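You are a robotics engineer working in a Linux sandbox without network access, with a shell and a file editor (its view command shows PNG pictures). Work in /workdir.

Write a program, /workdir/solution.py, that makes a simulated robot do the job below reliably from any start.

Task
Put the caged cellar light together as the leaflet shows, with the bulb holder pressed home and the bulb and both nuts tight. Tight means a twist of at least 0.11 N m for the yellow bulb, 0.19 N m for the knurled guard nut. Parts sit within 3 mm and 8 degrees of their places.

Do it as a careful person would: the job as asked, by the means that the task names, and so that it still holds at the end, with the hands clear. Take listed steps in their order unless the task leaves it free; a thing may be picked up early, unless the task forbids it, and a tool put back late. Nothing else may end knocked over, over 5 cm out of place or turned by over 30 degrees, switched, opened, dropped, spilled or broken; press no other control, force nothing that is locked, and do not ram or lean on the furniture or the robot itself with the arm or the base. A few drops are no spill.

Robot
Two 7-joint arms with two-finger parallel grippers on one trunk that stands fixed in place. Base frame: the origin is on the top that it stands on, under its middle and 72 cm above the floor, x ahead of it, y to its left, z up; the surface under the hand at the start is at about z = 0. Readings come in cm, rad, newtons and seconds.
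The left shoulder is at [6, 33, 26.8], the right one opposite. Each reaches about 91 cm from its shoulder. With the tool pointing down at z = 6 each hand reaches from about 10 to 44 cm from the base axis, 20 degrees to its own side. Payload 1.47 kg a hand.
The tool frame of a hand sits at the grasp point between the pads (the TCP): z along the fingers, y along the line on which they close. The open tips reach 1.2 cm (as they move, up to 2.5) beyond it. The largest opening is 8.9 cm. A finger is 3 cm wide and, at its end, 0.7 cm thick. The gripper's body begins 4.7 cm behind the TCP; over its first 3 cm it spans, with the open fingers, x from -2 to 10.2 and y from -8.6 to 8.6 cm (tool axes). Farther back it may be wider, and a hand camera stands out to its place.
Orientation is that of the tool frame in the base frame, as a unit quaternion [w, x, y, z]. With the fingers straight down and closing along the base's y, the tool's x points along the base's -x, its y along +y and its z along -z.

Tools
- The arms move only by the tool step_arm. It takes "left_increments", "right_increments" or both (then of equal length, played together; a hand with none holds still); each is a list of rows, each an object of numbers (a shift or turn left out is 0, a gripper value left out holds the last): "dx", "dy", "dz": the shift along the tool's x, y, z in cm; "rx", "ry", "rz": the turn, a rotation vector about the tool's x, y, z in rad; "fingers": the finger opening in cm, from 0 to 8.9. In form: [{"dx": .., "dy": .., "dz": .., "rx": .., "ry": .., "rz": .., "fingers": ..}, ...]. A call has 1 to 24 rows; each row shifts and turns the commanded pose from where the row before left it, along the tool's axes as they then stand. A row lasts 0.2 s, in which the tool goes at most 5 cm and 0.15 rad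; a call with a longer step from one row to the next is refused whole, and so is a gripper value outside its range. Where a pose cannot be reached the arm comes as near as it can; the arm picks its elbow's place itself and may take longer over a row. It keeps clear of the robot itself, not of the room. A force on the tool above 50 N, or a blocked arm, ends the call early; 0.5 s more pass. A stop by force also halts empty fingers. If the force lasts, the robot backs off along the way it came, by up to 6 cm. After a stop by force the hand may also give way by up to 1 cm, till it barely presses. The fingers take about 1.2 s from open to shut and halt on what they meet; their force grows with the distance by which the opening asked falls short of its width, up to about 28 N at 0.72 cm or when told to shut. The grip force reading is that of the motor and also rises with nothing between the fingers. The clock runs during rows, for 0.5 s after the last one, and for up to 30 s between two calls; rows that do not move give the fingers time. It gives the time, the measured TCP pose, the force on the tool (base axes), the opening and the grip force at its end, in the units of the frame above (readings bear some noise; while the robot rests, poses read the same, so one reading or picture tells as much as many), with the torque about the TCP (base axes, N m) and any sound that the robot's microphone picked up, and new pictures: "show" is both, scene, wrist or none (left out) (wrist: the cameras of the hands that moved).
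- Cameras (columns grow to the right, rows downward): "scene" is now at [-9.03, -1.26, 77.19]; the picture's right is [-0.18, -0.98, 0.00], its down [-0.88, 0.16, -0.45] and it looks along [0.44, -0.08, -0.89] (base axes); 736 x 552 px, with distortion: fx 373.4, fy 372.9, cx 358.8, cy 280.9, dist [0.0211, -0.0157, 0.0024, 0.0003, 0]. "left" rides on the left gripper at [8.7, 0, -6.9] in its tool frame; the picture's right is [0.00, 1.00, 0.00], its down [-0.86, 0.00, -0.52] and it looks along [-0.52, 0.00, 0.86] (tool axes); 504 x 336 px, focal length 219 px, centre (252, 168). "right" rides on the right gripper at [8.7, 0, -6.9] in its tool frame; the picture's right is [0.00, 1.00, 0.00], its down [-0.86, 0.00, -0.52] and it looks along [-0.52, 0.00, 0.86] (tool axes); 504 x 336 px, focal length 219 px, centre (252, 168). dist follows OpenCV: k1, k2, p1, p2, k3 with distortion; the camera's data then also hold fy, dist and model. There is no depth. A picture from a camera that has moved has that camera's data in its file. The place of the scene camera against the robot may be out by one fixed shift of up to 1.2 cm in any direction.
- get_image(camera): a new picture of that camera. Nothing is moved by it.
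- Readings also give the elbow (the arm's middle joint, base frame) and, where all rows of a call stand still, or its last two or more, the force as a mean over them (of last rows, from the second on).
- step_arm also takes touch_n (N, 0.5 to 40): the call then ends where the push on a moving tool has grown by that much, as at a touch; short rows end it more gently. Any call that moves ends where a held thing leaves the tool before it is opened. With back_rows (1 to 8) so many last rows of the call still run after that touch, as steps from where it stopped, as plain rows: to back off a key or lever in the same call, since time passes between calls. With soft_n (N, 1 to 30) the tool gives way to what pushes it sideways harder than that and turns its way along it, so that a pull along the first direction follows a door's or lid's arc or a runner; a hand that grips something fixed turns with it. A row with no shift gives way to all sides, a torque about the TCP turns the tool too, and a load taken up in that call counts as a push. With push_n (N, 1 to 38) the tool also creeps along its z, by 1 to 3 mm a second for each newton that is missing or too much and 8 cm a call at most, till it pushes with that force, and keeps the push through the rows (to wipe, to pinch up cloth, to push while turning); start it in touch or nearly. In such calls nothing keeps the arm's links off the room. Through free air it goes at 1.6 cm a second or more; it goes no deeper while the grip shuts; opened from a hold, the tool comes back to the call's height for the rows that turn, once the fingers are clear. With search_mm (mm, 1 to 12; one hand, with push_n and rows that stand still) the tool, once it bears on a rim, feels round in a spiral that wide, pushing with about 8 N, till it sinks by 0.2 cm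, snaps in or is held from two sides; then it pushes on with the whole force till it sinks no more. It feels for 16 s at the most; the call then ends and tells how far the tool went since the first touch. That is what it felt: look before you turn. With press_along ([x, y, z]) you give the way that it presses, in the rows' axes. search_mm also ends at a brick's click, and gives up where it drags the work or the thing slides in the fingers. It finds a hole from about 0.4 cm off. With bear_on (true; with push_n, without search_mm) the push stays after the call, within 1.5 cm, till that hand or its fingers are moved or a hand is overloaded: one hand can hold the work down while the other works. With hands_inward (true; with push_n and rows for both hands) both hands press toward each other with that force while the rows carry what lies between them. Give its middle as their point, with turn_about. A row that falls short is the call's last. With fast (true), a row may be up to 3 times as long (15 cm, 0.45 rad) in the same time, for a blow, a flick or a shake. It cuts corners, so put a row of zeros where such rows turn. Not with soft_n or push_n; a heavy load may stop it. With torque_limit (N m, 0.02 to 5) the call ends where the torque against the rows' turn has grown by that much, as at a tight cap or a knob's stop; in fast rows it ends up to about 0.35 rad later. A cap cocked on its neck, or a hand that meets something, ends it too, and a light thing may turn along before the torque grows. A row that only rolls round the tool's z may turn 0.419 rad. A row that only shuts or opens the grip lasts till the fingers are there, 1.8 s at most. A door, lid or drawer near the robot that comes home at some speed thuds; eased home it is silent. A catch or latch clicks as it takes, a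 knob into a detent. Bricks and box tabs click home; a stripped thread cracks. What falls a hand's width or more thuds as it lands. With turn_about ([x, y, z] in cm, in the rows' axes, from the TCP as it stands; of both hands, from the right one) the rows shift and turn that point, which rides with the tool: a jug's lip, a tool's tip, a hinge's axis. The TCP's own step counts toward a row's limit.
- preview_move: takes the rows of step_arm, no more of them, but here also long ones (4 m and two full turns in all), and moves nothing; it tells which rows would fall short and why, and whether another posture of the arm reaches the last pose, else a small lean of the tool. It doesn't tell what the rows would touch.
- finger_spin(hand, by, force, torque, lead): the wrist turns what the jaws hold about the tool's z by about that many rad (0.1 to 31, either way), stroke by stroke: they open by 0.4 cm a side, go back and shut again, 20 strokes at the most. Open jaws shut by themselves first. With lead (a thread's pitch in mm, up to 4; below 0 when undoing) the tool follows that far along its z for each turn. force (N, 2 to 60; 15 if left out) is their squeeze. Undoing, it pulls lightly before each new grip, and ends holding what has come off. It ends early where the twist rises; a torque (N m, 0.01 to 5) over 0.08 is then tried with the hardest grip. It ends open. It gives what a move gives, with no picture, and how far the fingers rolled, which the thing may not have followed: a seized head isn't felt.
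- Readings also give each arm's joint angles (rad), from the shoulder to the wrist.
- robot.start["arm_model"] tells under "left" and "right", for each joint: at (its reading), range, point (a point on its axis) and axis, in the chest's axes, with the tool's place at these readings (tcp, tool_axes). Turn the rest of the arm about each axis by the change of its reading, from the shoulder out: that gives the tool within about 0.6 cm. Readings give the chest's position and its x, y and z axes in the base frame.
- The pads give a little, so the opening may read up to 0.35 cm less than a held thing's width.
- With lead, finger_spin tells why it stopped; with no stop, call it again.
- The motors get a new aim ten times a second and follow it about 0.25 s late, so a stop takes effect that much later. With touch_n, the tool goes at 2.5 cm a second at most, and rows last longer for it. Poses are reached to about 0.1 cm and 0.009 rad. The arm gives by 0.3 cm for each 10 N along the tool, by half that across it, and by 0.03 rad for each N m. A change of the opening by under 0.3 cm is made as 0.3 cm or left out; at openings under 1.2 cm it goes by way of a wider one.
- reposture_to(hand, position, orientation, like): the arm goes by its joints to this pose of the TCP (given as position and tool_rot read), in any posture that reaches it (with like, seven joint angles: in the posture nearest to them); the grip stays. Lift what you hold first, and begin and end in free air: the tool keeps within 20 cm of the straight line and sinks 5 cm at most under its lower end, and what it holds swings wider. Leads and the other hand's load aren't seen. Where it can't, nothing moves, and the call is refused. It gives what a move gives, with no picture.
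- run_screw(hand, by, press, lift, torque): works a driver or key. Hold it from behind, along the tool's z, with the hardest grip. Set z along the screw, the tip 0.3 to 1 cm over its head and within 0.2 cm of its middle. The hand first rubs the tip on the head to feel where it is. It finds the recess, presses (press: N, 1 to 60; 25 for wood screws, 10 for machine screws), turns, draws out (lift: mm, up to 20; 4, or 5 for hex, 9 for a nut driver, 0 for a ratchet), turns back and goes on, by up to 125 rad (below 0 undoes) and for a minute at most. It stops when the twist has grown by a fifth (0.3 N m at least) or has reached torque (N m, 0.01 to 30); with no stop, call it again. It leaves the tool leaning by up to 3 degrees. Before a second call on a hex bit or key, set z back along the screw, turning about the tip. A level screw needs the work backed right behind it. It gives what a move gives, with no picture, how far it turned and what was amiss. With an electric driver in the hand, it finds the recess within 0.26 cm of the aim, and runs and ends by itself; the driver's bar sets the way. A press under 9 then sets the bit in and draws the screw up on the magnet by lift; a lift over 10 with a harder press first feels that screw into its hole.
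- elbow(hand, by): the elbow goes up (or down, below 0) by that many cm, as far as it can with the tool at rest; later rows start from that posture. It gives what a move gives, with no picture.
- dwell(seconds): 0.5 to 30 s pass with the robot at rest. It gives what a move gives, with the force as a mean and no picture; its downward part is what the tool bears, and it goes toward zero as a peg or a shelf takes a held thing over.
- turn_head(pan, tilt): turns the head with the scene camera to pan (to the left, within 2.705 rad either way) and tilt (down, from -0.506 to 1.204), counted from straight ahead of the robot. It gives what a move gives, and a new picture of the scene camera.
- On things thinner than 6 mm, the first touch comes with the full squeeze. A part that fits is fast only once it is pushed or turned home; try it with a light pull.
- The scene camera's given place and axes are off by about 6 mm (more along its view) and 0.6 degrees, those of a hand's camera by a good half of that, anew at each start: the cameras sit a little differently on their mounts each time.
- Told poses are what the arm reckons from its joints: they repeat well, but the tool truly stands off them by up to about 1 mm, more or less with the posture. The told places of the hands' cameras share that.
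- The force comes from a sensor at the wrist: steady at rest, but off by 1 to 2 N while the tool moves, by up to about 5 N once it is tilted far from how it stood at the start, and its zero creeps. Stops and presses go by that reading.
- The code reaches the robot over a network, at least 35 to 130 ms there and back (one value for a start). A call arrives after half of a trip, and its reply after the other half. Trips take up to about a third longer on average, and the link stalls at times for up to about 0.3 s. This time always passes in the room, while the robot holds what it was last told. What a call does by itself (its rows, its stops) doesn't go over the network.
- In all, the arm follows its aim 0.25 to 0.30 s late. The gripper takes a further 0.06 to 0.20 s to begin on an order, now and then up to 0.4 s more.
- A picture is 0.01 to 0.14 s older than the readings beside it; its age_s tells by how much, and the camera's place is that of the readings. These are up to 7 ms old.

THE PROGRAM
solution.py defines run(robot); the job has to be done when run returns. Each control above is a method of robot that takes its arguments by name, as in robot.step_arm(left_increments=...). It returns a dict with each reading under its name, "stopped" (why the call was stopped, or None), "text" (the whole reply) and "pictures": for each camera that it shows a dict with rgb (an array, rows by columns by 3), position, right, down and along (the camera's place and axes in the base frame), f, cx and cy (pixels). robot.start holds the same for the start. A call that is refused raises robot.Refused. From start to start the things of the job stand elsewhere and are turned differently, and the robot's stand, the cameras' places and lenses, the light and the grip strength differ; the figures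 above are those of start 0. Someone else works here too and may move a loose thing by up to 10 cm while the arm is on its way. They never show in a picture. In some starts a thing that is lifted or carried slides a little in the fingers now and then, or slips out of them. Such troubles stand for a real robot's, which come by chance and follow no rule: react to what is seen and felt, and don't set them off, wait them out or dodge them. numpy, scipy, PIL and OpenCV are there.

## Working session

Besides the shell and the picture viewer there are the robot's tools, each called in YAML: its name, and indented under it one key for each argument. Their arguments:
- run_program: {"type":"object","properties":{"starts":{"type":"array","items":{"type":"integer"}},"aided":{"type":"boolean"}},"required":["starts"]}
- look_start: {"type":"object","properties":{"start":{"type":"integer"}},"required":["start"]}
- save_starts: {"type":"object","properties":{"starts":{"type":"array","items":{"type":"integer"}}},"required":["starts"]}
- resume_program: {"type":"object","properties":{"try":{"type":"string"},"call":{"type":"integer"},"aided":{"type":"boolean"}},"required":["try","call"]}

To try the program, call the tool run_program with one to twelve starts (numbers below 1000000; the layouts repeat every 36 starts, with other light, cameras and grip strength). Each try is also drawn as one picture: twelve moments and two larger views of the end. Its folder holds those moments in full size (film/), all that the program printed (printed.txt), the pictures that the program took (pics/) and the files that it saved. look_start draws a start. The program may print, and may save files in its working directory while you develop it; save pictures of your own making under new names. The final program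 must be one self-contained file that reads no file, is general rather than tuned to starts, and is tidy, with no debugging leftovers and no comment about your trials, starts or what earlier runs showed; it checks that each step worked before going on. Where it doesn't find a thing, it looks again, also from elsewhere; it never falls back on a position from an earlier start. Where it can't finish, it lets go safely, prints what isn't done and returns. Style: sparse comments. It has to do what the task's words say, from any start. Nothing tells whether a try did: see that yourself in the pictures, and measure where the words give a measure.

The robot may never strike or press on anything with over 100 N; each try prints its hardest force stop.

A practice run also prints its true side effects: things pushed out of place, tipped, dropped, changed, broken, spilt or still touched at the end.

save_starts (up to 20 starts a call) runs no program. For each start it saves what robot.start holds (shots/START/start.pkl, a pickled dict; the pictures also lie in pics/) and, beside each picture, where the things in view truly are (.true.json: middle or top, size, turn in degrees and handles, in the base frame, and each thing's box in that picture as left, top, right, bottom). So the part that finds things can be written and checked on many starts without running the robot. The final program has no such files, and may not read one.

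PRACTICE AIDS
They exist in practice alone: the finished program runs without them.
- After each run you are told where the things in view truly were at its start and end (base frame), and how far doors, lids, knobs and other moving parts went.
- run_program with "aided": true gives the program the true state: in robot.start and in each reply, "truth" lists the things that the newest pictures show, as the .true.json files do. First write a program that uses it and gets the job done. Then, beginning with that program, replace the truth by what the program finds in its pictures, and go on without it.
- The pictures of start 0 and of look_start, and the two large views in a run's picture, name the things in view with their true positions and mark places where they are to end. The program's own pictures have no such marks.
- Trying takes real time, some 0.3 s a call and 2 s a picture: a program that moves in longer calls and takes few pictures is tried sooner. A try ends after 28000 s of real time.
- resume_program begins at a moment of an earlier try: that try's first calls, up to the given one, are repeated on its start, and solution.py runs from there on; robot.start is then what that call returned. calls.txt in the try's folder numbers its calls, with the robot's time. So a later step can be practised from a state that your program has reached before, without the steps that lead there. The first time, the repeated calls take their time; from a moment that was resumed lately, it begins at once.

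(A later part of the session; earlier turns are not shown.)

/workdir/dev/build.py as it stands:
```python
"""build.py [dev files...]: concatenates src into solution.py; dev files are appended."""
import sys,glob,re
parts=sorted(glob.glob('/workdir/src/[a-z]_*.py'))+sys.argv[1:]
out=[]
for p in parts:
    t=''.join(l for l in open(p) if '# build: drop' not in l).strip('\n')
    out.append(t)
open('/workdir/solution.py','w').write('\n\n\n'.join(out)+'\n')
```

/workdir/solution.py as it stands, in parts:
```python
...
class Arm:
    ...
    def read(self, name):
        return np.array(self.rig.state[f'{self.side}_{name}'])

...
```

```bash
cd /workdir; cat src/g_grasps.py src/h_rig.py
```

```text
from f_search import *  # build: drop

LEANS = [0, *(side * lean for lean in (15, 30, 45, 54, 61, 72, 90, 120, 135, 150) for side in (1, -1))]
# Where on the pads a part is taken: how far from the finger tips, and how far off their middle.
PINCHES = [(2.2, 0), (1.5, 0), (1.1, 0), (0.8, 0), (0.55, 0),
           *((depth, side * aside) for depth, aside in ((1.1, 0.5), (0.8, 0.5), (0.8, 0.9), (0.55, 0.9)) for side in (1, -1))]
ROLLS = np.array([pose(R=turn(Z, a)) for a in range(0, 360, 15)])
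HOVER = 6.0
THREAD = 0.49


class Hold:
    """A way to grip a shape, `width` wide, at one of the `stations` on its axis: from the sides or `endwise`."""

    def __init__(self, shape, width, stations, endwise=False):
        self.shape, self.width, self.opening, self.stations = shape, width, width + 1.6, stations
        self.R = turn(X, 90 * endwise)

    @functools.cache
    def grasps(self, lean):
        """Tool poses in the shape's frame that lean so against its axis, and how poor a grasp each is."""
        R = self.R @ turn(Y, lean) @ DOWN
        station, depth, aside = np.array([(s, *pinch) for s in self.stations for pinch in PINCHES]).T
        tools = poses(np.outer(station, Z) - np.c_[aside, 0 * aside, finger_tip(self.width) - depth] @ R.T, R)
        poorness = (1.2 * np.maximum(1.2 - depth, 0) + 0.1 * np.abs(depth - 1.6) + 0.7 * np.abs(aside)
                    + 0.4 * (station != self.stations[0]))
        fits = hand_room(tools, self.width + 0.5, [Thing(self.shape, np.eye(4))]) > -0.02
        return tools[fits], poorness[fits]


class GasketHold(Hold):
    """The gasket gives when gripped across. It is picked by its WALL, but passes the bulb only held by its FACES."""
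    THICKNESS = 0.5
    WALL = np.array([pose((0, 2.76, finger_tip(1.3)), DOWN @ turn(Z, a)) for a in (0, 180)])
    FACES = np.array([pose((2.75 + finger_tip(0.5), 0, 0.25), np.c_[Y, -Z, -X] @ turn(Z, a)) for a in (0, 180)])

    def grasps(self, lean):
        return self.WALL, np.zeros(len(self.WALL))


class Part(Thing):
    """A part of the light.

    It is mounted by the first of its `holds`; others serve to get it out of a tight place. It lies about at one
    of the `tilts` and may be put down at one of the `rests`. It goes to its `seat` on the base, and is lined up
    at each of the heights in `gates`. One that comes in `pieces`, a round core and a key, has to be turned the
    right way too.
    """

    def __init__(self, name, holds, tilts, rests, seat, gates, pieces=None, leeway=0.25, torque=0.0):
        super().__init__(holds[0].shape)
        self.name, self.holds, self.hold, self.tilts, self.rests = name, holds, holds[0], tilts, rests
        self.seat, self.gates, self.leeway, self.torque = pose(seat), gates, leeway, torque
        self.core, self.key = pieces or (self.shape, None)
        self.size = np.linalg.norm(self.core.skin - self.core.middle, axis=1).max()
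        self.seated, self.done, self.left_at = False, False, None

    def squared(self, T, across=Y):
        """Pose T turned about the part's axis, where that makes no difference, so that its y is level."""
        if self.key:
            return T
        axis = T[:3, 2]
        y = unit(np.cross(Z, axis)) if abs(axis[2]) < 0.995 else unit(across - (across @ axis) * axis)
        return pose(T[:3, 3], np.c_[np.cross(y, axis), y, axis])


class Site:
    """A pose of a part, at which it is to be taken or left by a hand that comes straight down."""

    def __init__(self, rig, part, T, hold=None, drop=0.0, rise=HOVER):
        self.arms, self.part, self.T, self.hold, self.drop, self.rise = rig.arms, part, T, hold or part.hold, drop, rise
        self.obstacles = [t for t in rig.things if t.T is not None and t is not part]
        self.tables = {}

    def room(self, tools):
        room, points = hand_room(tools, self.hold.width, self.obstacles), hand(self.hold.opening)[1][::5]
        for up in (0, *np.arange(2, self.rise + 1, 3)):
            free = room > 0
            if free.any():
                more = (spare_room(carried(tools[free], points) + up * Z, 0, self.obstacles) if up
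                        else hand_room(tools[free], self.hold.opening, self.obstacles))
                room[free] = np.minimum(room[free], more)
        return room

    def table(self, lean):
        """Tool poses by grasp and roll, the gaps that they leave under the part, and their cost by arm."""
        if lean not in self.tables:
            tools = shifted(self.T, self.drop * Z) @ ROLLS @ self.hold.grasps(lean)[0][:, None]
            tilt = np.degrees(np.arccos(np.clip(-tools[..., 2, 2], -1, 1)))
            room = np.zeros(tilt.shape)
            if (tilt < 95).any():
                room[tilt < 95] = self.room(tools[tilt < 95])
            lower = np.clip(room - 0.1, 0, self.drop)
            tools[..., 2, 3] -= lower
            gaps = self.drop - lower
            cost = np.where(room > 0, 2 * np.maximum(0.4 - room + lower, 0) + gaps, np.inf)
            effort = np.zeros((len(self.arms), 1, len(ROLLS)))
            rolls = np.flatnonzero(np.isfinite(cost).any(0))
            if len(rolls):
                paths = np.array([self.path(tools[cost[:, roll].argmin(), roll]) for roll in rolls])
                for a, arm in enumerate(self.arms):
                    effort[a, 0, rolls] = arm.efforts(paths, [*self.obstacles, *arm.other.body(PARKED)])
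            self.tables[lean] = tools, gaps, cost + 0.7 * (tilt / 45) ** 2 + effort
        return self.tables[lean]

    def path(self, tool):
        return [shifted(tool, self.rise * Z), tool]


class Plan:
    """The best way for one arm to carry a part from one site to another."""

    def __init__(self, here, there, limit=np.inf):
        part, half = here.part, len(ROLLS) // 2
        self.cost, self.here, self.there, self.axis, self.away = np.inf, here, there, Z, there.rise * Z
        for lean in LEANS:
            poorness = here.hold.grasps(lean)[1] + 0.6 * bool(lean) + 0.008 * abs(lean)
            least = poorness.min(initial=np.inf) + 0.7 * (lean / 45) ** 2 * (there.T[2, 2] > 0.9) + 0.3
            if least >= min(self.cost, limit) or np.isinf(here.table(lean)[2]).all():
                continue
            (picks, _, taking), (places, gaps, leaving) = here.table(lean), there.table(lean)
            onward = np.minimum(leaving, np.roll(leaving, half, 2)) if part.key else leaving.min(2, keepdims=True)
            total = taking + onward + poorness[:, None]
            if total.min() < self.cost:
                a, grasp, roll = np.unravel_index(total.argmin(), total.shape)
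                last = min((roll % half, roll % half + half) if part.key else range(2 * half),
                           key=leaving[a, grasp].__getitem__)
                self.cost, self.arm, self.gap = total.min(), here.arms[a], gaps[grasp, last]
                self.pick, self.place = here.path(picks[grasp, roll]), there.path(places[grasp, last])


def backed(tool, by):
    return tool @ pose(-by * Z)


class Handover:
    """The best way for one arm to pick the gasket and pass it to the other, which lowers it from the side."""

    def __init__(self, rig, part):
        self.cost, self.here = np.inf, Site(rig, part, shifted(part.squared(part.T), 0.15 * Z))
        seat, obstacles = (rig.base.T @ part.seat)[:3, 3], self.here.obstacles
        for tilt, rim in itertools.product((8, 11, 14, 18), (2.0, 2.4, 2.9)):
            poorness, gap = 0.35 * (tilt - 8) + 2 * (rim - 2), rim - 2.6 * np.sin(np.radians(tilt))
            if poorness + 2 > self.cost:
                continue
            rings = [pose(seat + gap * Z, turn(Z, bearing) @ turn(Y, -tilt)) for bearing in range(0, 360, 8)]
            tools = (np.array(rings)[:, None] @ GasketHold.FACES).reshape(-1, 4, 4)
            paths = np.array([[backed(shifted(tool, 17 * Z), 3), *(shifted(tool, up * Z) for up in (17, 10, 4, 0)),
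                               backed(tool, 2.5), shifted(backed(tool, 2.5), 10 * Z)] for tool in tools])
            room = np.min([hand_room(paths[:, k], 1.3, obstacles) for k in range(paths.shape[1])], 0)
            free = np.flatnonzero(room > -0.05)
            for arm in rig.arms if len(free) else ():
                q, cost = arm.postures(paths[free], obstacles, 8)
                q, cost = q[np.arange(len(q)), cost.argmin(1)], cost.min(1)
                cost += [0.012 * angle(-tool[:3, 2], (arm.linkage.shoulder - seat) * (1, 1, 0)) for tool in tools[free]]
                for k in np.argsort(cost):
                    if poorness + cost[k] + 1 < self.cost:
                        ring = rings[free[k] // 2]
                        self.consider(arm, q[k], paths[free[k]], shifted(ring, 17 * Z), gap, poorness + cost[k])
        if np.isinf(self.cost):
            raise Trouble('the hands find no way to bring the gasket to its seat')

    def consider(self, arm, q, path, ring, gap, cost):
        picks, _, taking = self.here.table(0)
        taking = taking[self.here.arms.index(arm.other)]
        offers = ring @ ROLLS[3:10] @ GasketHold.WALL[:, None]
        paths = np.array([[backed(tool, 4), tool] for tool in offers.reshape(-1, 4, 4)])
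        obstacles = [*self.here.obstacles, *arm.body(q), *arm.body(arm.linkage.solve(path[1], q)[0][0])]
        postures, costs = arm.other.postures(paths, obstacles)
        efforts = costs.min(1) + np.where(hand_room(paths[:, 1], 3, obstacles) > 0.5, 0, np.inf)
        total = cost + 0.5 * (efforts.reshape(2, -1) + taking.min(1, keepdims=True) + 0.2 * np.abs(np.arange(-3, 4)))
        if total.min() < self.cost:
            best, grasp = total.argmin(), total.min(1).argmin()
            self.cost, self.giver, self.arm, self.gap, self.ring = total.min(), arm.other, arm, gap, ring
            self.pick, self.offer = self.here.path(picks[grasp, taking[grasp].argmin()]), paths[best]
            self.place, self.axis, self.away = path, ring[:3, 2], path[5, :3, 3] - path[4, :3, 3]
            self.postures = {arm: q, arm.other: postures[best, costs[best].argmin()]}


def free_spots(rig, part):
    """Level places with the most room around them, the best first."""
    places = apply(rig.board.T, level(lattice((0, 0), (20, 28), 1.5).reshape(-1, 2), 0.0))
    radius = part.size + 1.5
    heights = ground(rig.board, places[:, None] + np.r_[circle(radius, 0)[0], circle(radius / 2, 0)[0]])
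    places[:, 2] = heights.max(1)
    others = [t for t in rig.things if t.T is not None and t not in (part, rig.board, rig.table)]
    others += [arm.linkage.column for arm in rig.arms]
    room = np.min([t.distance(places + up * Z, 20) for t in others for up in (0.8, 6)], 0)
    room[(np.ptp(heights, axis=1) > 0.1) | (room < radius)] = -np.inf
    return [places[j] for (_, j), in peaks(room[None], places, 3, 9)]


def plan_carry(rig, part):
    """How to take the part to its seat, or else to a place from which that can be done."""
    seat = Site(rig, part, rig.base.T @ part.seat, rise=part.gates[0] - part.seat[2, 3] + 2)
    heres = [Site(rig, part, part.squared(part.T), hold) for hold in part.holds]
    best = Plan(heres[0], seat)
    worth = best.cost
    rests = ((spot, turn(Z, yaw) @ turn(Y, tilt)) for spot in free_spots(rig, part) for tilt in part.rests
             for yaw in ((90, 270, 0, 180, 45, 225, 135, 315) if tilt or part.key else (0,)))
    for k, (spot, R) in enumerate(rests):
        if worth < 7 + 0.7 * k:
            break
        T = pose(spot - (part.shape.skin @ R[2]).min() * Z - R @ part.shape.middle * (1, 1, 0), R)
        onward = Plan(Site(rig, part, T), seat, 8).cost
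        for rank, here in enumerate(heres if onward < 8 else []):
            rest = onward / 2 + 2 + rank
            plan = Plan(here, Site(rig, part, T, here.hold, 1.2 * (part.shape is NUT)), 2 * (worth - rest))
            if plan.cost / 2 + rest < worth:
                best, worth = plan, plan.cost / 2 + rest
    if np.isinf(worth):
        raise Trouble(f'no hand can take the {part.name} as it lies')
    return best, best.there is seat


def swivelled(tool, point, degrees):
    R = turn(Z, degrees)
    return pose(point + R @ (tool[:3, 3] - point), R @ tool[:3, :3])


def plan_strokes(rig, part):
    """An arm that can screw the seated part down, and its path: from above to the part, and through one stroke."""
    site, options = Site(rig, part, shifted(rig.base.T @ part.seat, -0.3 * Z)), []
    for lean in (0, 15, -15, 30, -30):
        tools, _, cost = site.table(lean)
        worst = cost = cost + part.hold.grasps(lean)[1][:, None] + 0.03 * abs(lean)
        for span in range(1, 9):
            worst = np.maximum(worst, np.roll(cost, span, 2))
            for a, grasp, roll in zip(*np.nonzero(np.isfinite(worst))):
                options.append((worst[a, grasp, roll] + 10 / span, rig.arms[a], tools[grasp, roll], 15 * span))
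    for _, arm, tool, span in sorted(options, key=lambda option: option[0])[:60]:
        path = [*site.path(tool), *(swivelled(tool, part.T[:3, 3], -span * k / 3) for k in (1, 2, 3))]
        if arm.postures_for(path, arm.obstacles(True)):
            return arm, path, span
    raise Trouble(f'no hand can turn the {part.name}')


def light_parts():
    nut_holds = [Hold(NUT, 2.4, [1.05, 0.5]), Hold(NUT, 1.5, [0.75], endwise=True)]
    return [Part('bulb holder', [Hold(HOLDER, 3.6, [2.2])], (0, 25, 85), (), (0, 0, 5.5), [7.2], HOLDER_PIECES, leeway=0.9),
            Part('collar', [Hold(COLLAR, 4.7, [1.2])], (0, 15, 30, 90), (0,), (0, 0, 6.3), [9.0]),
            Part('bulb', [Hold(BULB, 4.2, [6.2]), Hold(BULB, 2.56, [1.5])], (82, 70, 96), (82,), (0, 0, 6.85), [9.0],
                 torque=0.11),
            Part('gasket', [GasketHold(GASKET, 1.28, [0.25])], (0, 15, 32), (), (0, 0, 4.22), [15.6, 9.2]),
            Part('globe', [Hold(GLOBE, 6.0, [7.0, 5.0])], (0, 11, 93), (93.7,), (0, 0, 4.7), [15.4, 9.0]),
            Part('guard', [Hold(GUARD, 2.2, [12.4])], (0, 8, 15, 95), (0,), (0, 0, 5.3), [16.6, 7.1], GUARD_PIECES),
            *(Part(f'{side} nut', nut_holds, (0, 27, 55, 90, 180), (0, 90), (0, y, 6.2), [7.1], torque=0.19)
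              for side, y in (('left', STUD), ('right', -STUD)))]
from g_grasps import *  # build: drop

ACROSS = np.array([90, -90])
# Target against the board, distance, elevation and bearing of the views that take in the whole work.
SURVEY = {'left': [((4, 18, 1.4), 33, 65, 150), ((-12, 12, 1.4), 33, 65, 30), ((0, 0, 6.8), 25, 50, 150),
                   ((0, 0, 6.8), 25, 60, 60)],
          'right': [((5, -20, 3.4), 33, 65, 210), ((-10, -20, 1.4), 33, 65, -20), ((0, 0, 6.8), 25, 50, 215),
                    ((0, 0, 6.8), 25, 60, -50)]}


def around(point, radius=3.0):
    return point + radius * np.array([0 * X, X, -X, Y, -Y])


class Rig:
    """The robot, and what it has seen of the things before it."""

    def __init__(self, robot):
        self.robot, self.state = robot, robot.start
        self.table, self.mast, self.canopy = (Thing(shape, np.eye(4)) for shape in (TABLE, MAST, UNEXPLORED))
        self.board, self.base, self.leaflet, self.room = map(Thing, (BOARD, BASE, LEAFLET, SURROUNDINGS))
        self.parts = light_parts()
        self.things = [self.table, self.mast, self.board, self.base, self.leaflet, self.room, *self.parts]
        self.arms = [Arm(self, 'left'), Arm(self, 'right')]
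        self.failures, self.chance = 0, np.random.default_rng(0)

    def whims(self, count):
        """Chance additions to costs, so that a step that keeps failing is tried in other ways."""
        return 0.8 * max(self.failures - 1, 0) * self.chance.random(count)

    @property
    def known(self):
        return [t for t in self.things if t.T is not None] + [arm.linkage.column for arm in self.arms]

    @property
    def loose(self):
        return [part for part in self.parts if not part.seated and all(arm.held is not part for arm in self.arms)]

    def track_base(self, views):
        """Follows the base, which has some play between its pegs, and what is on it."""
        things, found = [self.base, *(part for part in self.parts if part.seated)], []
        starts = [thing.T for thing in things]
        for reaches in (3, 2, 2), (8, 6, 4, 2):
            for thing, T in zip(things, starts):
                thing.T = T
            fit([Unknown(things, (0.3, 0.3, 0.005, 0.001, 0.001, 0.04), self.base.T)], views, self.known, reaches)
            found.append((agreement(self.base, views, self.known), [thing.T for thing in things]))
        for thing, T in zip(things, max(found, key=lambda pair: pair[0])[1]):
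            thing.T = T

    def look(self, points, distance, elevation, bearing=None, arms=None, low=False):
        """A list with one picture of the points, or an empty one where no hand gets a view."""
        for arm in arms or sorted(self.arms, key=lambda arm: norm(arm.linkage.shoulder - points[0])):
            arm.other.park()
            with contextlib.suppress(Trouble):
                arm.travel(arm.viewpoints(points, distance, elevation, bearing, [] if low else [self.canopy]))
                return [arm.picture()]
        return []

    def look_twice(self, target, radius, distance, elevation):
        views = self.look(around(target, radius), distance, elevation)
        bearing = heading(views[0].eye - target) if views else 180
        return views + self.look(around(target, radius), distance, elevation, bearing + ACROSS)

    def find_board(self):
        views = [arm.view(self.robot.start) for arm in self.arms]
        for y in (-14, 12, -40, None):
            found = []
            for T in standing_guesses(BOARD, (-6, 0, 6), lattice((30, -10), (16, 44), 1.0), 1.2, views, self.known, 3):
                board, base = Thing(BOARD, T), Thing(BASE, T)
                fit([Unknown([board, base], (2, 2, 0.01, 0.001, 0.001, 0.1), T)], views, self.known,
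                    (14, 12, 10, 8, 6, 5, 4, 3, 2, 2), True)
                found.append((min(likeness(board, views, [base]), agreement(base, views, [board])), board.T))
                for arm in self.arms:
                    arm.mount.offset = np.zeros(6)
            score, T = max(found, key=lambda pair: pair[0])
            if score > 0.33:
                self.board.T = self.base.T = self.room.T = T
                self.canopy = Thing(Shape(hull=[LOOSE_ROOM, LEAFLET_ROOM]), T)
                return
            if y is not None:
                views = [view for arm, aside in zip(self.arms, (10, -10))
                         for view in self.look(around(np.array([28, y + aside, 2.0])), 40, 70, 180, [arm])]
        raise Trouble('the board with the base is not to be seen')

    def survey(self, turned=0):
        return [view for arm in self.arms for target, distance, elevation, bearing in SURVEY[arm.side]
                for view in self.look(around(apply(self.board.T, target)), distance, elevation, bearing + turned, [arm])]

    def explore(self):
        """Finds the board, learns how the cameras sit, and then finds the leaflet and the parts."""
        self.find_board()
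        views = self.survey()
        fit([Unknown([t], (1, 1, 0.01, 0.001, 0.001, 0.03), t.T) for t in (self.board, self.base)], views, self.known,
            (14, 12, 10, 8, 6, 5, 4, 3, 2, 2), True)
        table = apply(self.board.T, level(np.r_[lattice((14, 0), (3, 32), 1), lattice((-15, 0), (4, 32), 1)], 0.05))
        table = table.reshape(-1, 3)
        for arm in self.arms:
            hues = [view.sample(view.hues, view.project(table)[None])[0][view.shows(table, self.known)]
                    for view in views if view.mount is arm.mount]
            arm.mount.grey = tuple(np.median(np.concatenate(hues), 0).tolist())
        self.find_leaflet(views)
        self.find_parts(views)

    def find_leaflet(self, views):
        xy, found = lattice(self.board.T[:2, 3] + (28, 0), (9, 15), 0.8), []
        for T in standing_guesses(LEAFLET, range(-15, 16, 3), xy, 0.8, views, self.known, 4):
            found.append(Thing(LEAFLET, T))
            fit([Unknown(found[-1:], (2, 2, 0.05, 0.005, 0.005, 0.1), T)], views, self.known, (7, 5, 4, 3, 2, 2))
        best = max(found, key=lambda thing: agreement(thing, views, self.known))
        if agreement(best, views, self.known) > 0.35:
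            self.leaflet.T, self.canopy = best.T, Thing(Shape(hull=[LOOSE_ROOM]), self.board.T)
        else:
            self.things.append(Thing(Shape(hull=[LEAFLET_ROOM]), self.board.T))

    def find_parts(self, views, reach=(26, 37)):
        for part in sorted(self.loose, key=lambda part: part.shape is NUT):
            if part.T is None:
                T, score = search(part, self.board.T[:3, 3], reach, self.board, views, self.known)
                part.T = T if score > 0.8 * SURE else None

    def notice_changes(self, views):
        """Looks for the loose parts that the pictures should show where they were, but don't."""
        for part in self.loose:
            if part.T is not None:
                seen = [view for view in views if norm(view.eye - part.middle) < 22 + 3 * part.size
                        and view.shows(apply(part.T, part.core.skin), [t for t in self.known if t is not part]).mean() > 0.6]
                if seen and not self.stays(part, seen, 0.8):
                    T, score = search(part, part.middle, 12, self.board, views, self.known)
                    part.T = T if score > SURE else None

    def stays(self, part, views, within):
        """Whether the pictures show the part so near to where it is thought to be."""
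        thing, others = Thing(part.shape, part.T), [t for t in self.known if t is not part]
        fit([Unknown([thing], (0.4, 0.4, 0.2, 0.05, 0.05, 0.05))], views, others, (5, 3, 2))
        aside = max(norm(np.cross(thing.middle - part.middle, unit(part.middle - view.eye))) for view in views)
        return aside < within and likeness(thing, views, others) > 0.55 * SURE

    def locate(self, part):
        """Finds out just how the part lies, and gives the pictures that show it."""
        views = []
        if part.T is None and part.left_at is not None:
            views = self.look_twice(level(part.left_at[:2], 2.0), 6, 28, 62)
            T, score = search(part, part.left_at, 13, self.board, views, self.known)
            part.T = T if score > SURE else None
        for attempt in range(5):
            if part.T is None or attempt < 2 and any(p.T is None for p in self.loose):
                self.find_parts(self.survey(50 * attempt) + views, (26 + 2 * attempt, 37 + 2 * attempt))
            if part.T is None:
                continue
            target = part.middle
            points = around(target + 0.3 * Z, 0.6 * part.size)
            views = self.look(points, 25, 62)
            self.notice_changes(views)
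            if part.T is None or norm(part.middle - target) > 3 or attempt < 1 and any(p.T is None for p in self.loose):
                continue
            bearing = heading(views[0].eye - target) if views else 180
            for aside in (70, -70):
                views += self.look(points, 15 + 1.5 * part.size, 42, bearing + aside, low=True)
            part.T, score = search(part, part.middle, 2, self.board, views, self.known)
            if score > SURE:
                settle(part, self.board, views, self.known)
                part.left_at = None
                return views
            part.T = None
        raise Trouble(f'the {part.name} is not to be found')
```

```bash
cd /workdir; cat src/i_job.py
```

```text
from h_rig import *  # build: drop

ATTEMPTS = 8


class Job(Rig):
    def height(self, part):
        """How far the part is above its seat."""
        return part.T[2, 3] - (self.base.T @ part.seat)[2, 3]

    def reach(self, arm, path, width=None):
        """Brings the hand to the start of a path, in a posture from which it can follow it."""
        arm.other.park()
        if width:
            arm.open_aloft(width)
        arm.travel(arm.postures_for(path, arm.obstacles()))

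    def pick(self, arm, plan, part, views):
        """Lowers the open hand round the part, after a last look at it, and lifts it."""
        hold = plan.here.hold
        self.reach(arm, plan.pick, hold.opening)
        view, planned = arm.picture(), plan.here.T
        if not self.stays(part, [view], 0.3):
            raise Trouble(f'the {part.name} is no longer where it was')
        settle(part, self.board, [*views, view], self.known)
        R = rotvec(turn_between(planned, part.T) * Z * bool(part.key)) @ planned[:3, :3]
        grip = inverse(plan.pick[1]) @ planned
        tool = pose(part.middle - R @ part.shape.middle, R) @ inverse(grip)
        if arm.move(shifted(tool, 1.2 * Z), 0.6, touch_n=6) or arm.move(tool, 0.3, touch_n=5):
            arm.unload()
        if norm(arm.pose[:3, 3] - tool[:3, 3]) > 0.3 or not (self.failures > 1 or self.stays(part, [arm.picture()], 0.5)):
            arm.move(plan.pick[0], 0.6)
            raise Trouble(f'the hand did not come round the {part.name}')
        if not -0.5 < arm.fingers(0) - hold.width < 0.25:
            arm.fingers(hold.opening)
            arm.move(plan.pick[0], 0.6, touch_n=8)
            raise Trouble(f'the fingers did not close on the {part.name}')
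        arm.hold(part, grip)
        if arm.lift(2, 0.5, touch_n=12) or arm.lift(HOVER - 2):
            raise Trouble(f'the {part.name} did not come up')

    def sight(self, arm, watcher=None):
        """Measures how the part sits in the hand, and where the base is."""
        part, views = arm.held, [a.picture() for a in (arm, watcher) if a]
        pinch = inverse(part.T) @ pose(apply(part.T, part.hold.stations[0] * Z), arm.pose[:3, :3])
        guesses = [(part.T, (0.15, 0.05, 0.15, 0.005, 0.008, 0.005), 1.15),
                   *((T, (0.3, 0.08, 0.3, 0.02, 0.08, 0.02), 1) for T in slide_guesses(part, part.T @ pinch, views))]
        found = []
        for part.T, slack, favour in guesses:
            fit([Unknown([part], slack, part.T @ pinch)], views, self.known)
            found.append((favour * likeness(part, views, self.known), part.T))
        score, part.T = max(found, key=lambda pair: pair[0])
        if score < 0.7 * SURE:
            raise Trouble(f'the {part.name} is not seen in the hand')
        arm.grip = inverse(arm.pose) @ part.T
        if watcher:
            self.track_base(views)

    def aim(self, arm, height, axis):
        """The tool pose that holds the part along the axis at this height above its seat."""
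        part, seat = arm.held, self.base.T @ arm.held.seat
        R = swing(part.axis, axis) @ part.T[:3, :3]
        if part.key:
            R = turn(Z, wrapped(heading(seat[:, 0]) - heading(R[:, 0]), 180)) @ R
        return pose(seat[:3, 3] + height * Z, R) @ inverse(arm.grip)

    def line_up(self, arm, watcher, height, axis):
        """Brings the part to this height over its seat, and corrects its place until the pictures agree."""
        goal = self.aim(arm, height, axis)
        for _ in range(4):
            if arm.move(goal, 0.6, touch_n=6):
                return
            self.sight(arm, watcher)
            last, goal = goal @ arm.grip, self.aim(arm, height, axis)
            wanted = goal @ arm.grip
            if norm(wanted[:2, 3] - last[:2, 3]) < 0.08 and norm(turn_between(wanted, last)) < 0.08 / arm.held.size + 0.006:
                break
        arm.move(goal, 0.6, touch_n=6)

    def pass_on(self, giver, plan, path, width):
        """Holds the gasket out, where the other hand comes in along the path and takes it over."""
        part, taker, ring = giver.held, giver.other, plan.ring
        taker.open_aloft(width + 1.5)
        if not taker.go([plan.postures[taker]]):
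            giver.park()
            taker.travel([plan.postures[taker]])
            giver.travel([plan.postures[giver]])
        giver.move(self.aim(giver, ring[2, 3] - part.seat[2, 3], ring[:3, 2]), 0.6, touch_n=8)
        self.sight(giver, taker)
        shift = pose(part.T[:3, 3], swing(ring[:3, 2], part.axis) @ ring[:3, :3]) @ inverse(ring)
        if taker.move(shift @ path[0]) or taker.move(shift @ path[1], 0.3, touch_n=5) or abs(taker.fingers(0) - width) > 0.35:
            taker.fingers(width + 1.5)
            taker.move(path[0], 0.6)
            raise Trouble(f'the {taker.side} hand did not get hold of the {part.name}')
        self.release(giver, -4 * giver.pose[:3, 2], giver.span + 1.4)
        taker.hold(part, inverse(path[1]) @ ring)

    def post_watcher(self, arm, plan):
        """Brings the free hand to where its camera sees the part go to its seat."""
        part, watcher = arm.held, arm.other
        seat = (self.base.T @ part.seat)[:3, 3]
        points = np.concatenate([around(seat + (z - part.seat[2, 3]) * Z + 0.5 * Z, part.core.high[0] + 0.3)[1:]
                                 for z in part.gates])
        lowest = arm.linkage.solve(min(plan.place, key=lambda tool: tool[2, 3]), arm.joints)[0][0]
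        in_use = [self.canopy, *arm.body(lowest), *arm.body((lowest + arm.joints) / 2)]
        with contextlib.suppress(Trouble):
            watcher.travel(watcher.viewpoints(points, 23, 32, heading((arm.pose @ CAMERA)[:3, 3] - seat) + ACROSS, in_use))
            return watcher

    def sink(self, arm, height, touch):
        """Lowers the part to this height above its seat, or until it touches."""
        part = arm.held
        rest = self.height(part) - height
        if rest < 0.8 or not arm.lift(0.6 - rest, 0.3, touch_n=touch):
            arm.lift(height - self.height(part), 0.12, touch_n=touch)
        return self.height(part)

    def insert(self, arm, gap):
        """Takes the part from its last gate to its seat; tells whether it got there."""
        part = arm.held
        if gap:
            return self.sink(arm, gap, 3) < gap + part.leeway
        if self.sink(arm, -0.15, 6) > part.leeway:
            arm.press(7, search_mm=3)
            arm.unload()
            self.sink(arm, -0.15, 6)
        there = self.height(part) <= part.leeway
        if there and part.shape is HOLDER:
            arm.press(30)
            if 'snap' not in self.state['text']:
                arm.press(38)
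            there = self.height(part) < 0.2
        arm.unload()
        return there

    def release(self, arm, away, opening):
        arm.held.left_at, arm.held = arm.held.middle, None
        arm.fingers(min(arm.span + 0.75, opening))
        if opening > arm.span + 1:
            arm.fingers(opening)
        clear = shifted(arm.aimed, away)
        arm.move(shifted(arm.aimed, 1.5 * unit(away)), 0.4, touch_n=8)
        arm.move(clear, 1.0)

    def set_down(self, arm, path):
        self.reach(arm, path)
        arm.move(path[1], 0.3, touch_n=5)
        arm.unload()
        self.release(arm, HOVER * Z, arm.span + 1.6)

    def lower(self, arm, watcher, plan):
        part = arm.held
        self.sight(arm, watcher)
        for gate in part.gates:
            self.line_up(arm, watcher, gate - part.seat[2, 3], plan.axis)
        for _ in range(3):
            if self.insert(arm, plan.gap):
                return
            arm.lift(max(part.gates[-1] - part.seat[2, 3] - self.height(part), 0.6), 0.4)
            self.sight(arm, watcher)
            self.line_up(arm, watcher, self.height(part), plan.axis)
        raise Trouble(f'the {part.name} does not go to its seat')

    def seat(self, plan, part):
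        arm, watcher = plan.arm, self.post_watcher(plan.arm, plan)
        try:
            self.lower(arm, watcher, plan)
        except Trouble:
            arm.lift(plan.place[0][2, 3] - arm.pose[2, 3], 0.6)
            raise
        else:
            self.release(arm, plan.away, 1.3 if plan.gap else part.hold.opening)
            if plan.gap:
                arm.lift(10)
            self.inspect(part, [a.picture() for a in (arm, watcher) if a])
        finally:
            arm.other.park()
        if not part.seated:
            raise Trouble(f'the {part.name} is not on its seat')

    def accept(self, part):
        """Notes the part as seated if it lies so. One with a thread may stand loosely in it or be screwed in."""
        threaded = bool(part.torque)
        seat = shifted(self.base.T @ part.seat, np.clip(self.height(part), -THREAD * threaded, 0) * Z)
        off = part.middle - apply(seat, part.shape.middle)
        if (norm(off[:2]) < 0.6 and abs(off[2]) < 0.3 + 0.15 * threaded and angle(part.axis, Z) < 9 + 6 * threaded
                and not (part.key and abs(wrapped(heading(part.T[:, 0]) - heading(seat[:, 0]), 180)) > 8)):
            part.T, part.seated = seat, True
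        return part.seated

    def inspect(self, part, views=None, sunk=0.0):
        """Finds out whether the part is on its seat; `sunk` is how far it is thought to be screwed in."""
        part.seated, part.T = False, shifted(self.base.T @ part.seat, -sunk * Z)
        views = views or self.look_twice(part.middle, part.size, 17 + 1.5 * part.size, 35)
        self.track_base(views)
        part.T = shifted(self.base.T @ part.seat, -sunk * Z)
        fit([Unknown([part], (0.5, 0.5, 0.5, 0.1, 0.1, 0.05))], views, self.known)
        if likeness(part, views, self.known) < 0.6 * SURE:
            part.T = None
        return part.T is not None and self.accept(part)

    def stroke(self, arm, part, tool, span):
        """Turns the part by one stroke, in small steps once it resists, and lets go; gives the twist that it bore."""
        centre, idle, count = part.T[:3, 3], arm.twist(part.T[:3, 3]), span // 8 + 1
        if abs(arm.fingers(0) - part.hold.width) > 0.4:
            raise Trouble(f'the fingers did not close on the {part.name}')
        path = [shifted(swivelled(tool, centre, -span * s), -0.11 * s * Z) for s in np.arange(1, count + 1) / count]
        angles, twists = [0, 0], [0, 0]
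        if arm.follow(path, torque_limit=0.5 * part.torque):
            while angles[-1] < span and twists[-1] < 1.7 * part.torque:
                stopped = arm.follow([swivelled(arm.aimed, centre, -16 * part.torque)])
                angles.append(np.degrees(norm(turn_between(tool, arm.aimed))))
                twists.append(arm.twist(centre) - idle)
                if stopped or len(angles) > span:
                    break
        arm.fingers(part.hold.width + 0.8)
        twists = twists - (arm.twist(centre) - idle) * np.array(angles) / max(angles[-1], 1)
        return (twists[1:] + twists[:-1]).max() / 2

    def screw(self, arm, part, tool, span):
        """Turns the part until it bears well over its torque, or just over it in two strokes, as when the pads slip."""
        before = 0.0
        for _ in range(2800 // span):
            twist = self.stroke(arm, part, tool, span)
            if twist > 1.4 * part.torque or min(twist, before) > 1.1 * part.torque:
                return True
            gone, before = np.degrees(norm(turn_between(tool, arm.aimed))), twist
            arm.follow([swivelled(tool, part.T[:3, 3], -a) for a in np.linspace(gone, 0, int(gone / 8) + 2)[1:]])

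    def tighten(self, part):
        arm, path, span = plan_strokes(self, part)
        self.reach(arm, path, part.hold.opening)
        tight = False
        with contextlib.suppress(Trouble):
            tight = not arm.move(path[1], 0.4, touch_n=6) and self.screw(arm, part, path[1], span)
        arm.fingers(part.hold.opening)
        arm.lift(HOVER, 0.6)
        part.left_at = part.middle
        if not (self.inspect(part, sunk=THREAD) and tight and self.height(part) < -0.3 * THREAD):
            raise Trouble(f'the {part.name} does not get tight')

    def put_back(self, arm, path):
        """Puts down what the hand may hold: where the path ends, or else right below."""
        if arm.held:
            with contextlib.suppress(Trouble):
                self.set_down(arm, path)
        if arm.held:
            arm.lift(-arm.pose[2, 3], 0.5, touch_n=5)
            arm.unload()
            self.release(arm, HOVER * Z, arm.span + 1.6)

    def mount(self, part, views):
        plan, final = plan_carry(self, part)
        try:
            self.pick(plan.arm, plan, part, views)
            if final:
                self.reach(plan.arm, plan.place)
                self.seat(plan, part)
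            else:
                self.set_down(plan.arm, plan.place)
        finally:
            self.put_back(plan.arm, plan.pick)

    def mount_gasket(self, part, views):
        plan = Handover(self, part)
        try:
            self.pick(plan.giver, plan, part, views)
            plan.giver.travel([plan.postures[plan.giver]])
            self.sight(plan.giver)
            self.pass_on(plan.giver, plan, plan.place, GasketHold.THICKNESS)
            self.seat(plan, part)
        finally:
            if plan.arm.held:
                with contextlib.suppress(Trouble):
                    self.pass_on(plan.arm, plan, plan.offer, part.hold.width)
            self.put_back(plan.arm, plan.place[:2])
            self.put_back(plan.giver, plan.pick)

    def found_seated(self, part):
        """Whether a part that has left the hand over its seat turns out to be on it."""
        seat = self.base.T @ part.seat
        return part.left_at is not None and norm(part.left_at[:2] - seat[:2, 3]) < 3 and self.inspect(part)

    def complete(self, part):
        """Mounts the part and, if it is to be tight, tightens it; a step that fails is begun again."""
        part.done, self.failures, reason = False, 0, f'the {part.name} cannot be turned the right way up'
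        for arm in self.arms:
            arm.caution = 0.0
        for _ in range(ATTEMPTS):
            try:
                if not (part.seated or self.found_seated(part)):
                    views = self.locate(part)
                    if not self.accept(part):
                        (self.mount_gasket if part.shape is GASKET else self.mount)(part, views)
                if part.seated:
                    if part.torque:
                        self.tighten(part)
                    part.done = True
                    return
            except Trouble as trouble:
                self.failures, reason = self.failures + 1, str(trouble)
        raise Trouble(reason)


def run(robot):
    job = Job(robot)
    try:
        job.explore()
        # The second nut may take load off the first, which is therefore tightened once more.
        for part in [*job.parts, job.parts[-2]]:
            job.complete(part)
    except Trouble as trouble:
        print(f'Stopped because {trouble}. Not done:', ', '.join(part.name for part in job.parts if not part.done))
    for arm in job.arms:
        arm.park()
```

```bash
cd /workdir; python dev/build.py dev/hooks.py; python -c "import ast;ast.parse(open('solution.py').read())"; wc solution.py; cp solution.py /tmp/sol_046.py
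```

```text
  2228  13306 112630 solution.py
```

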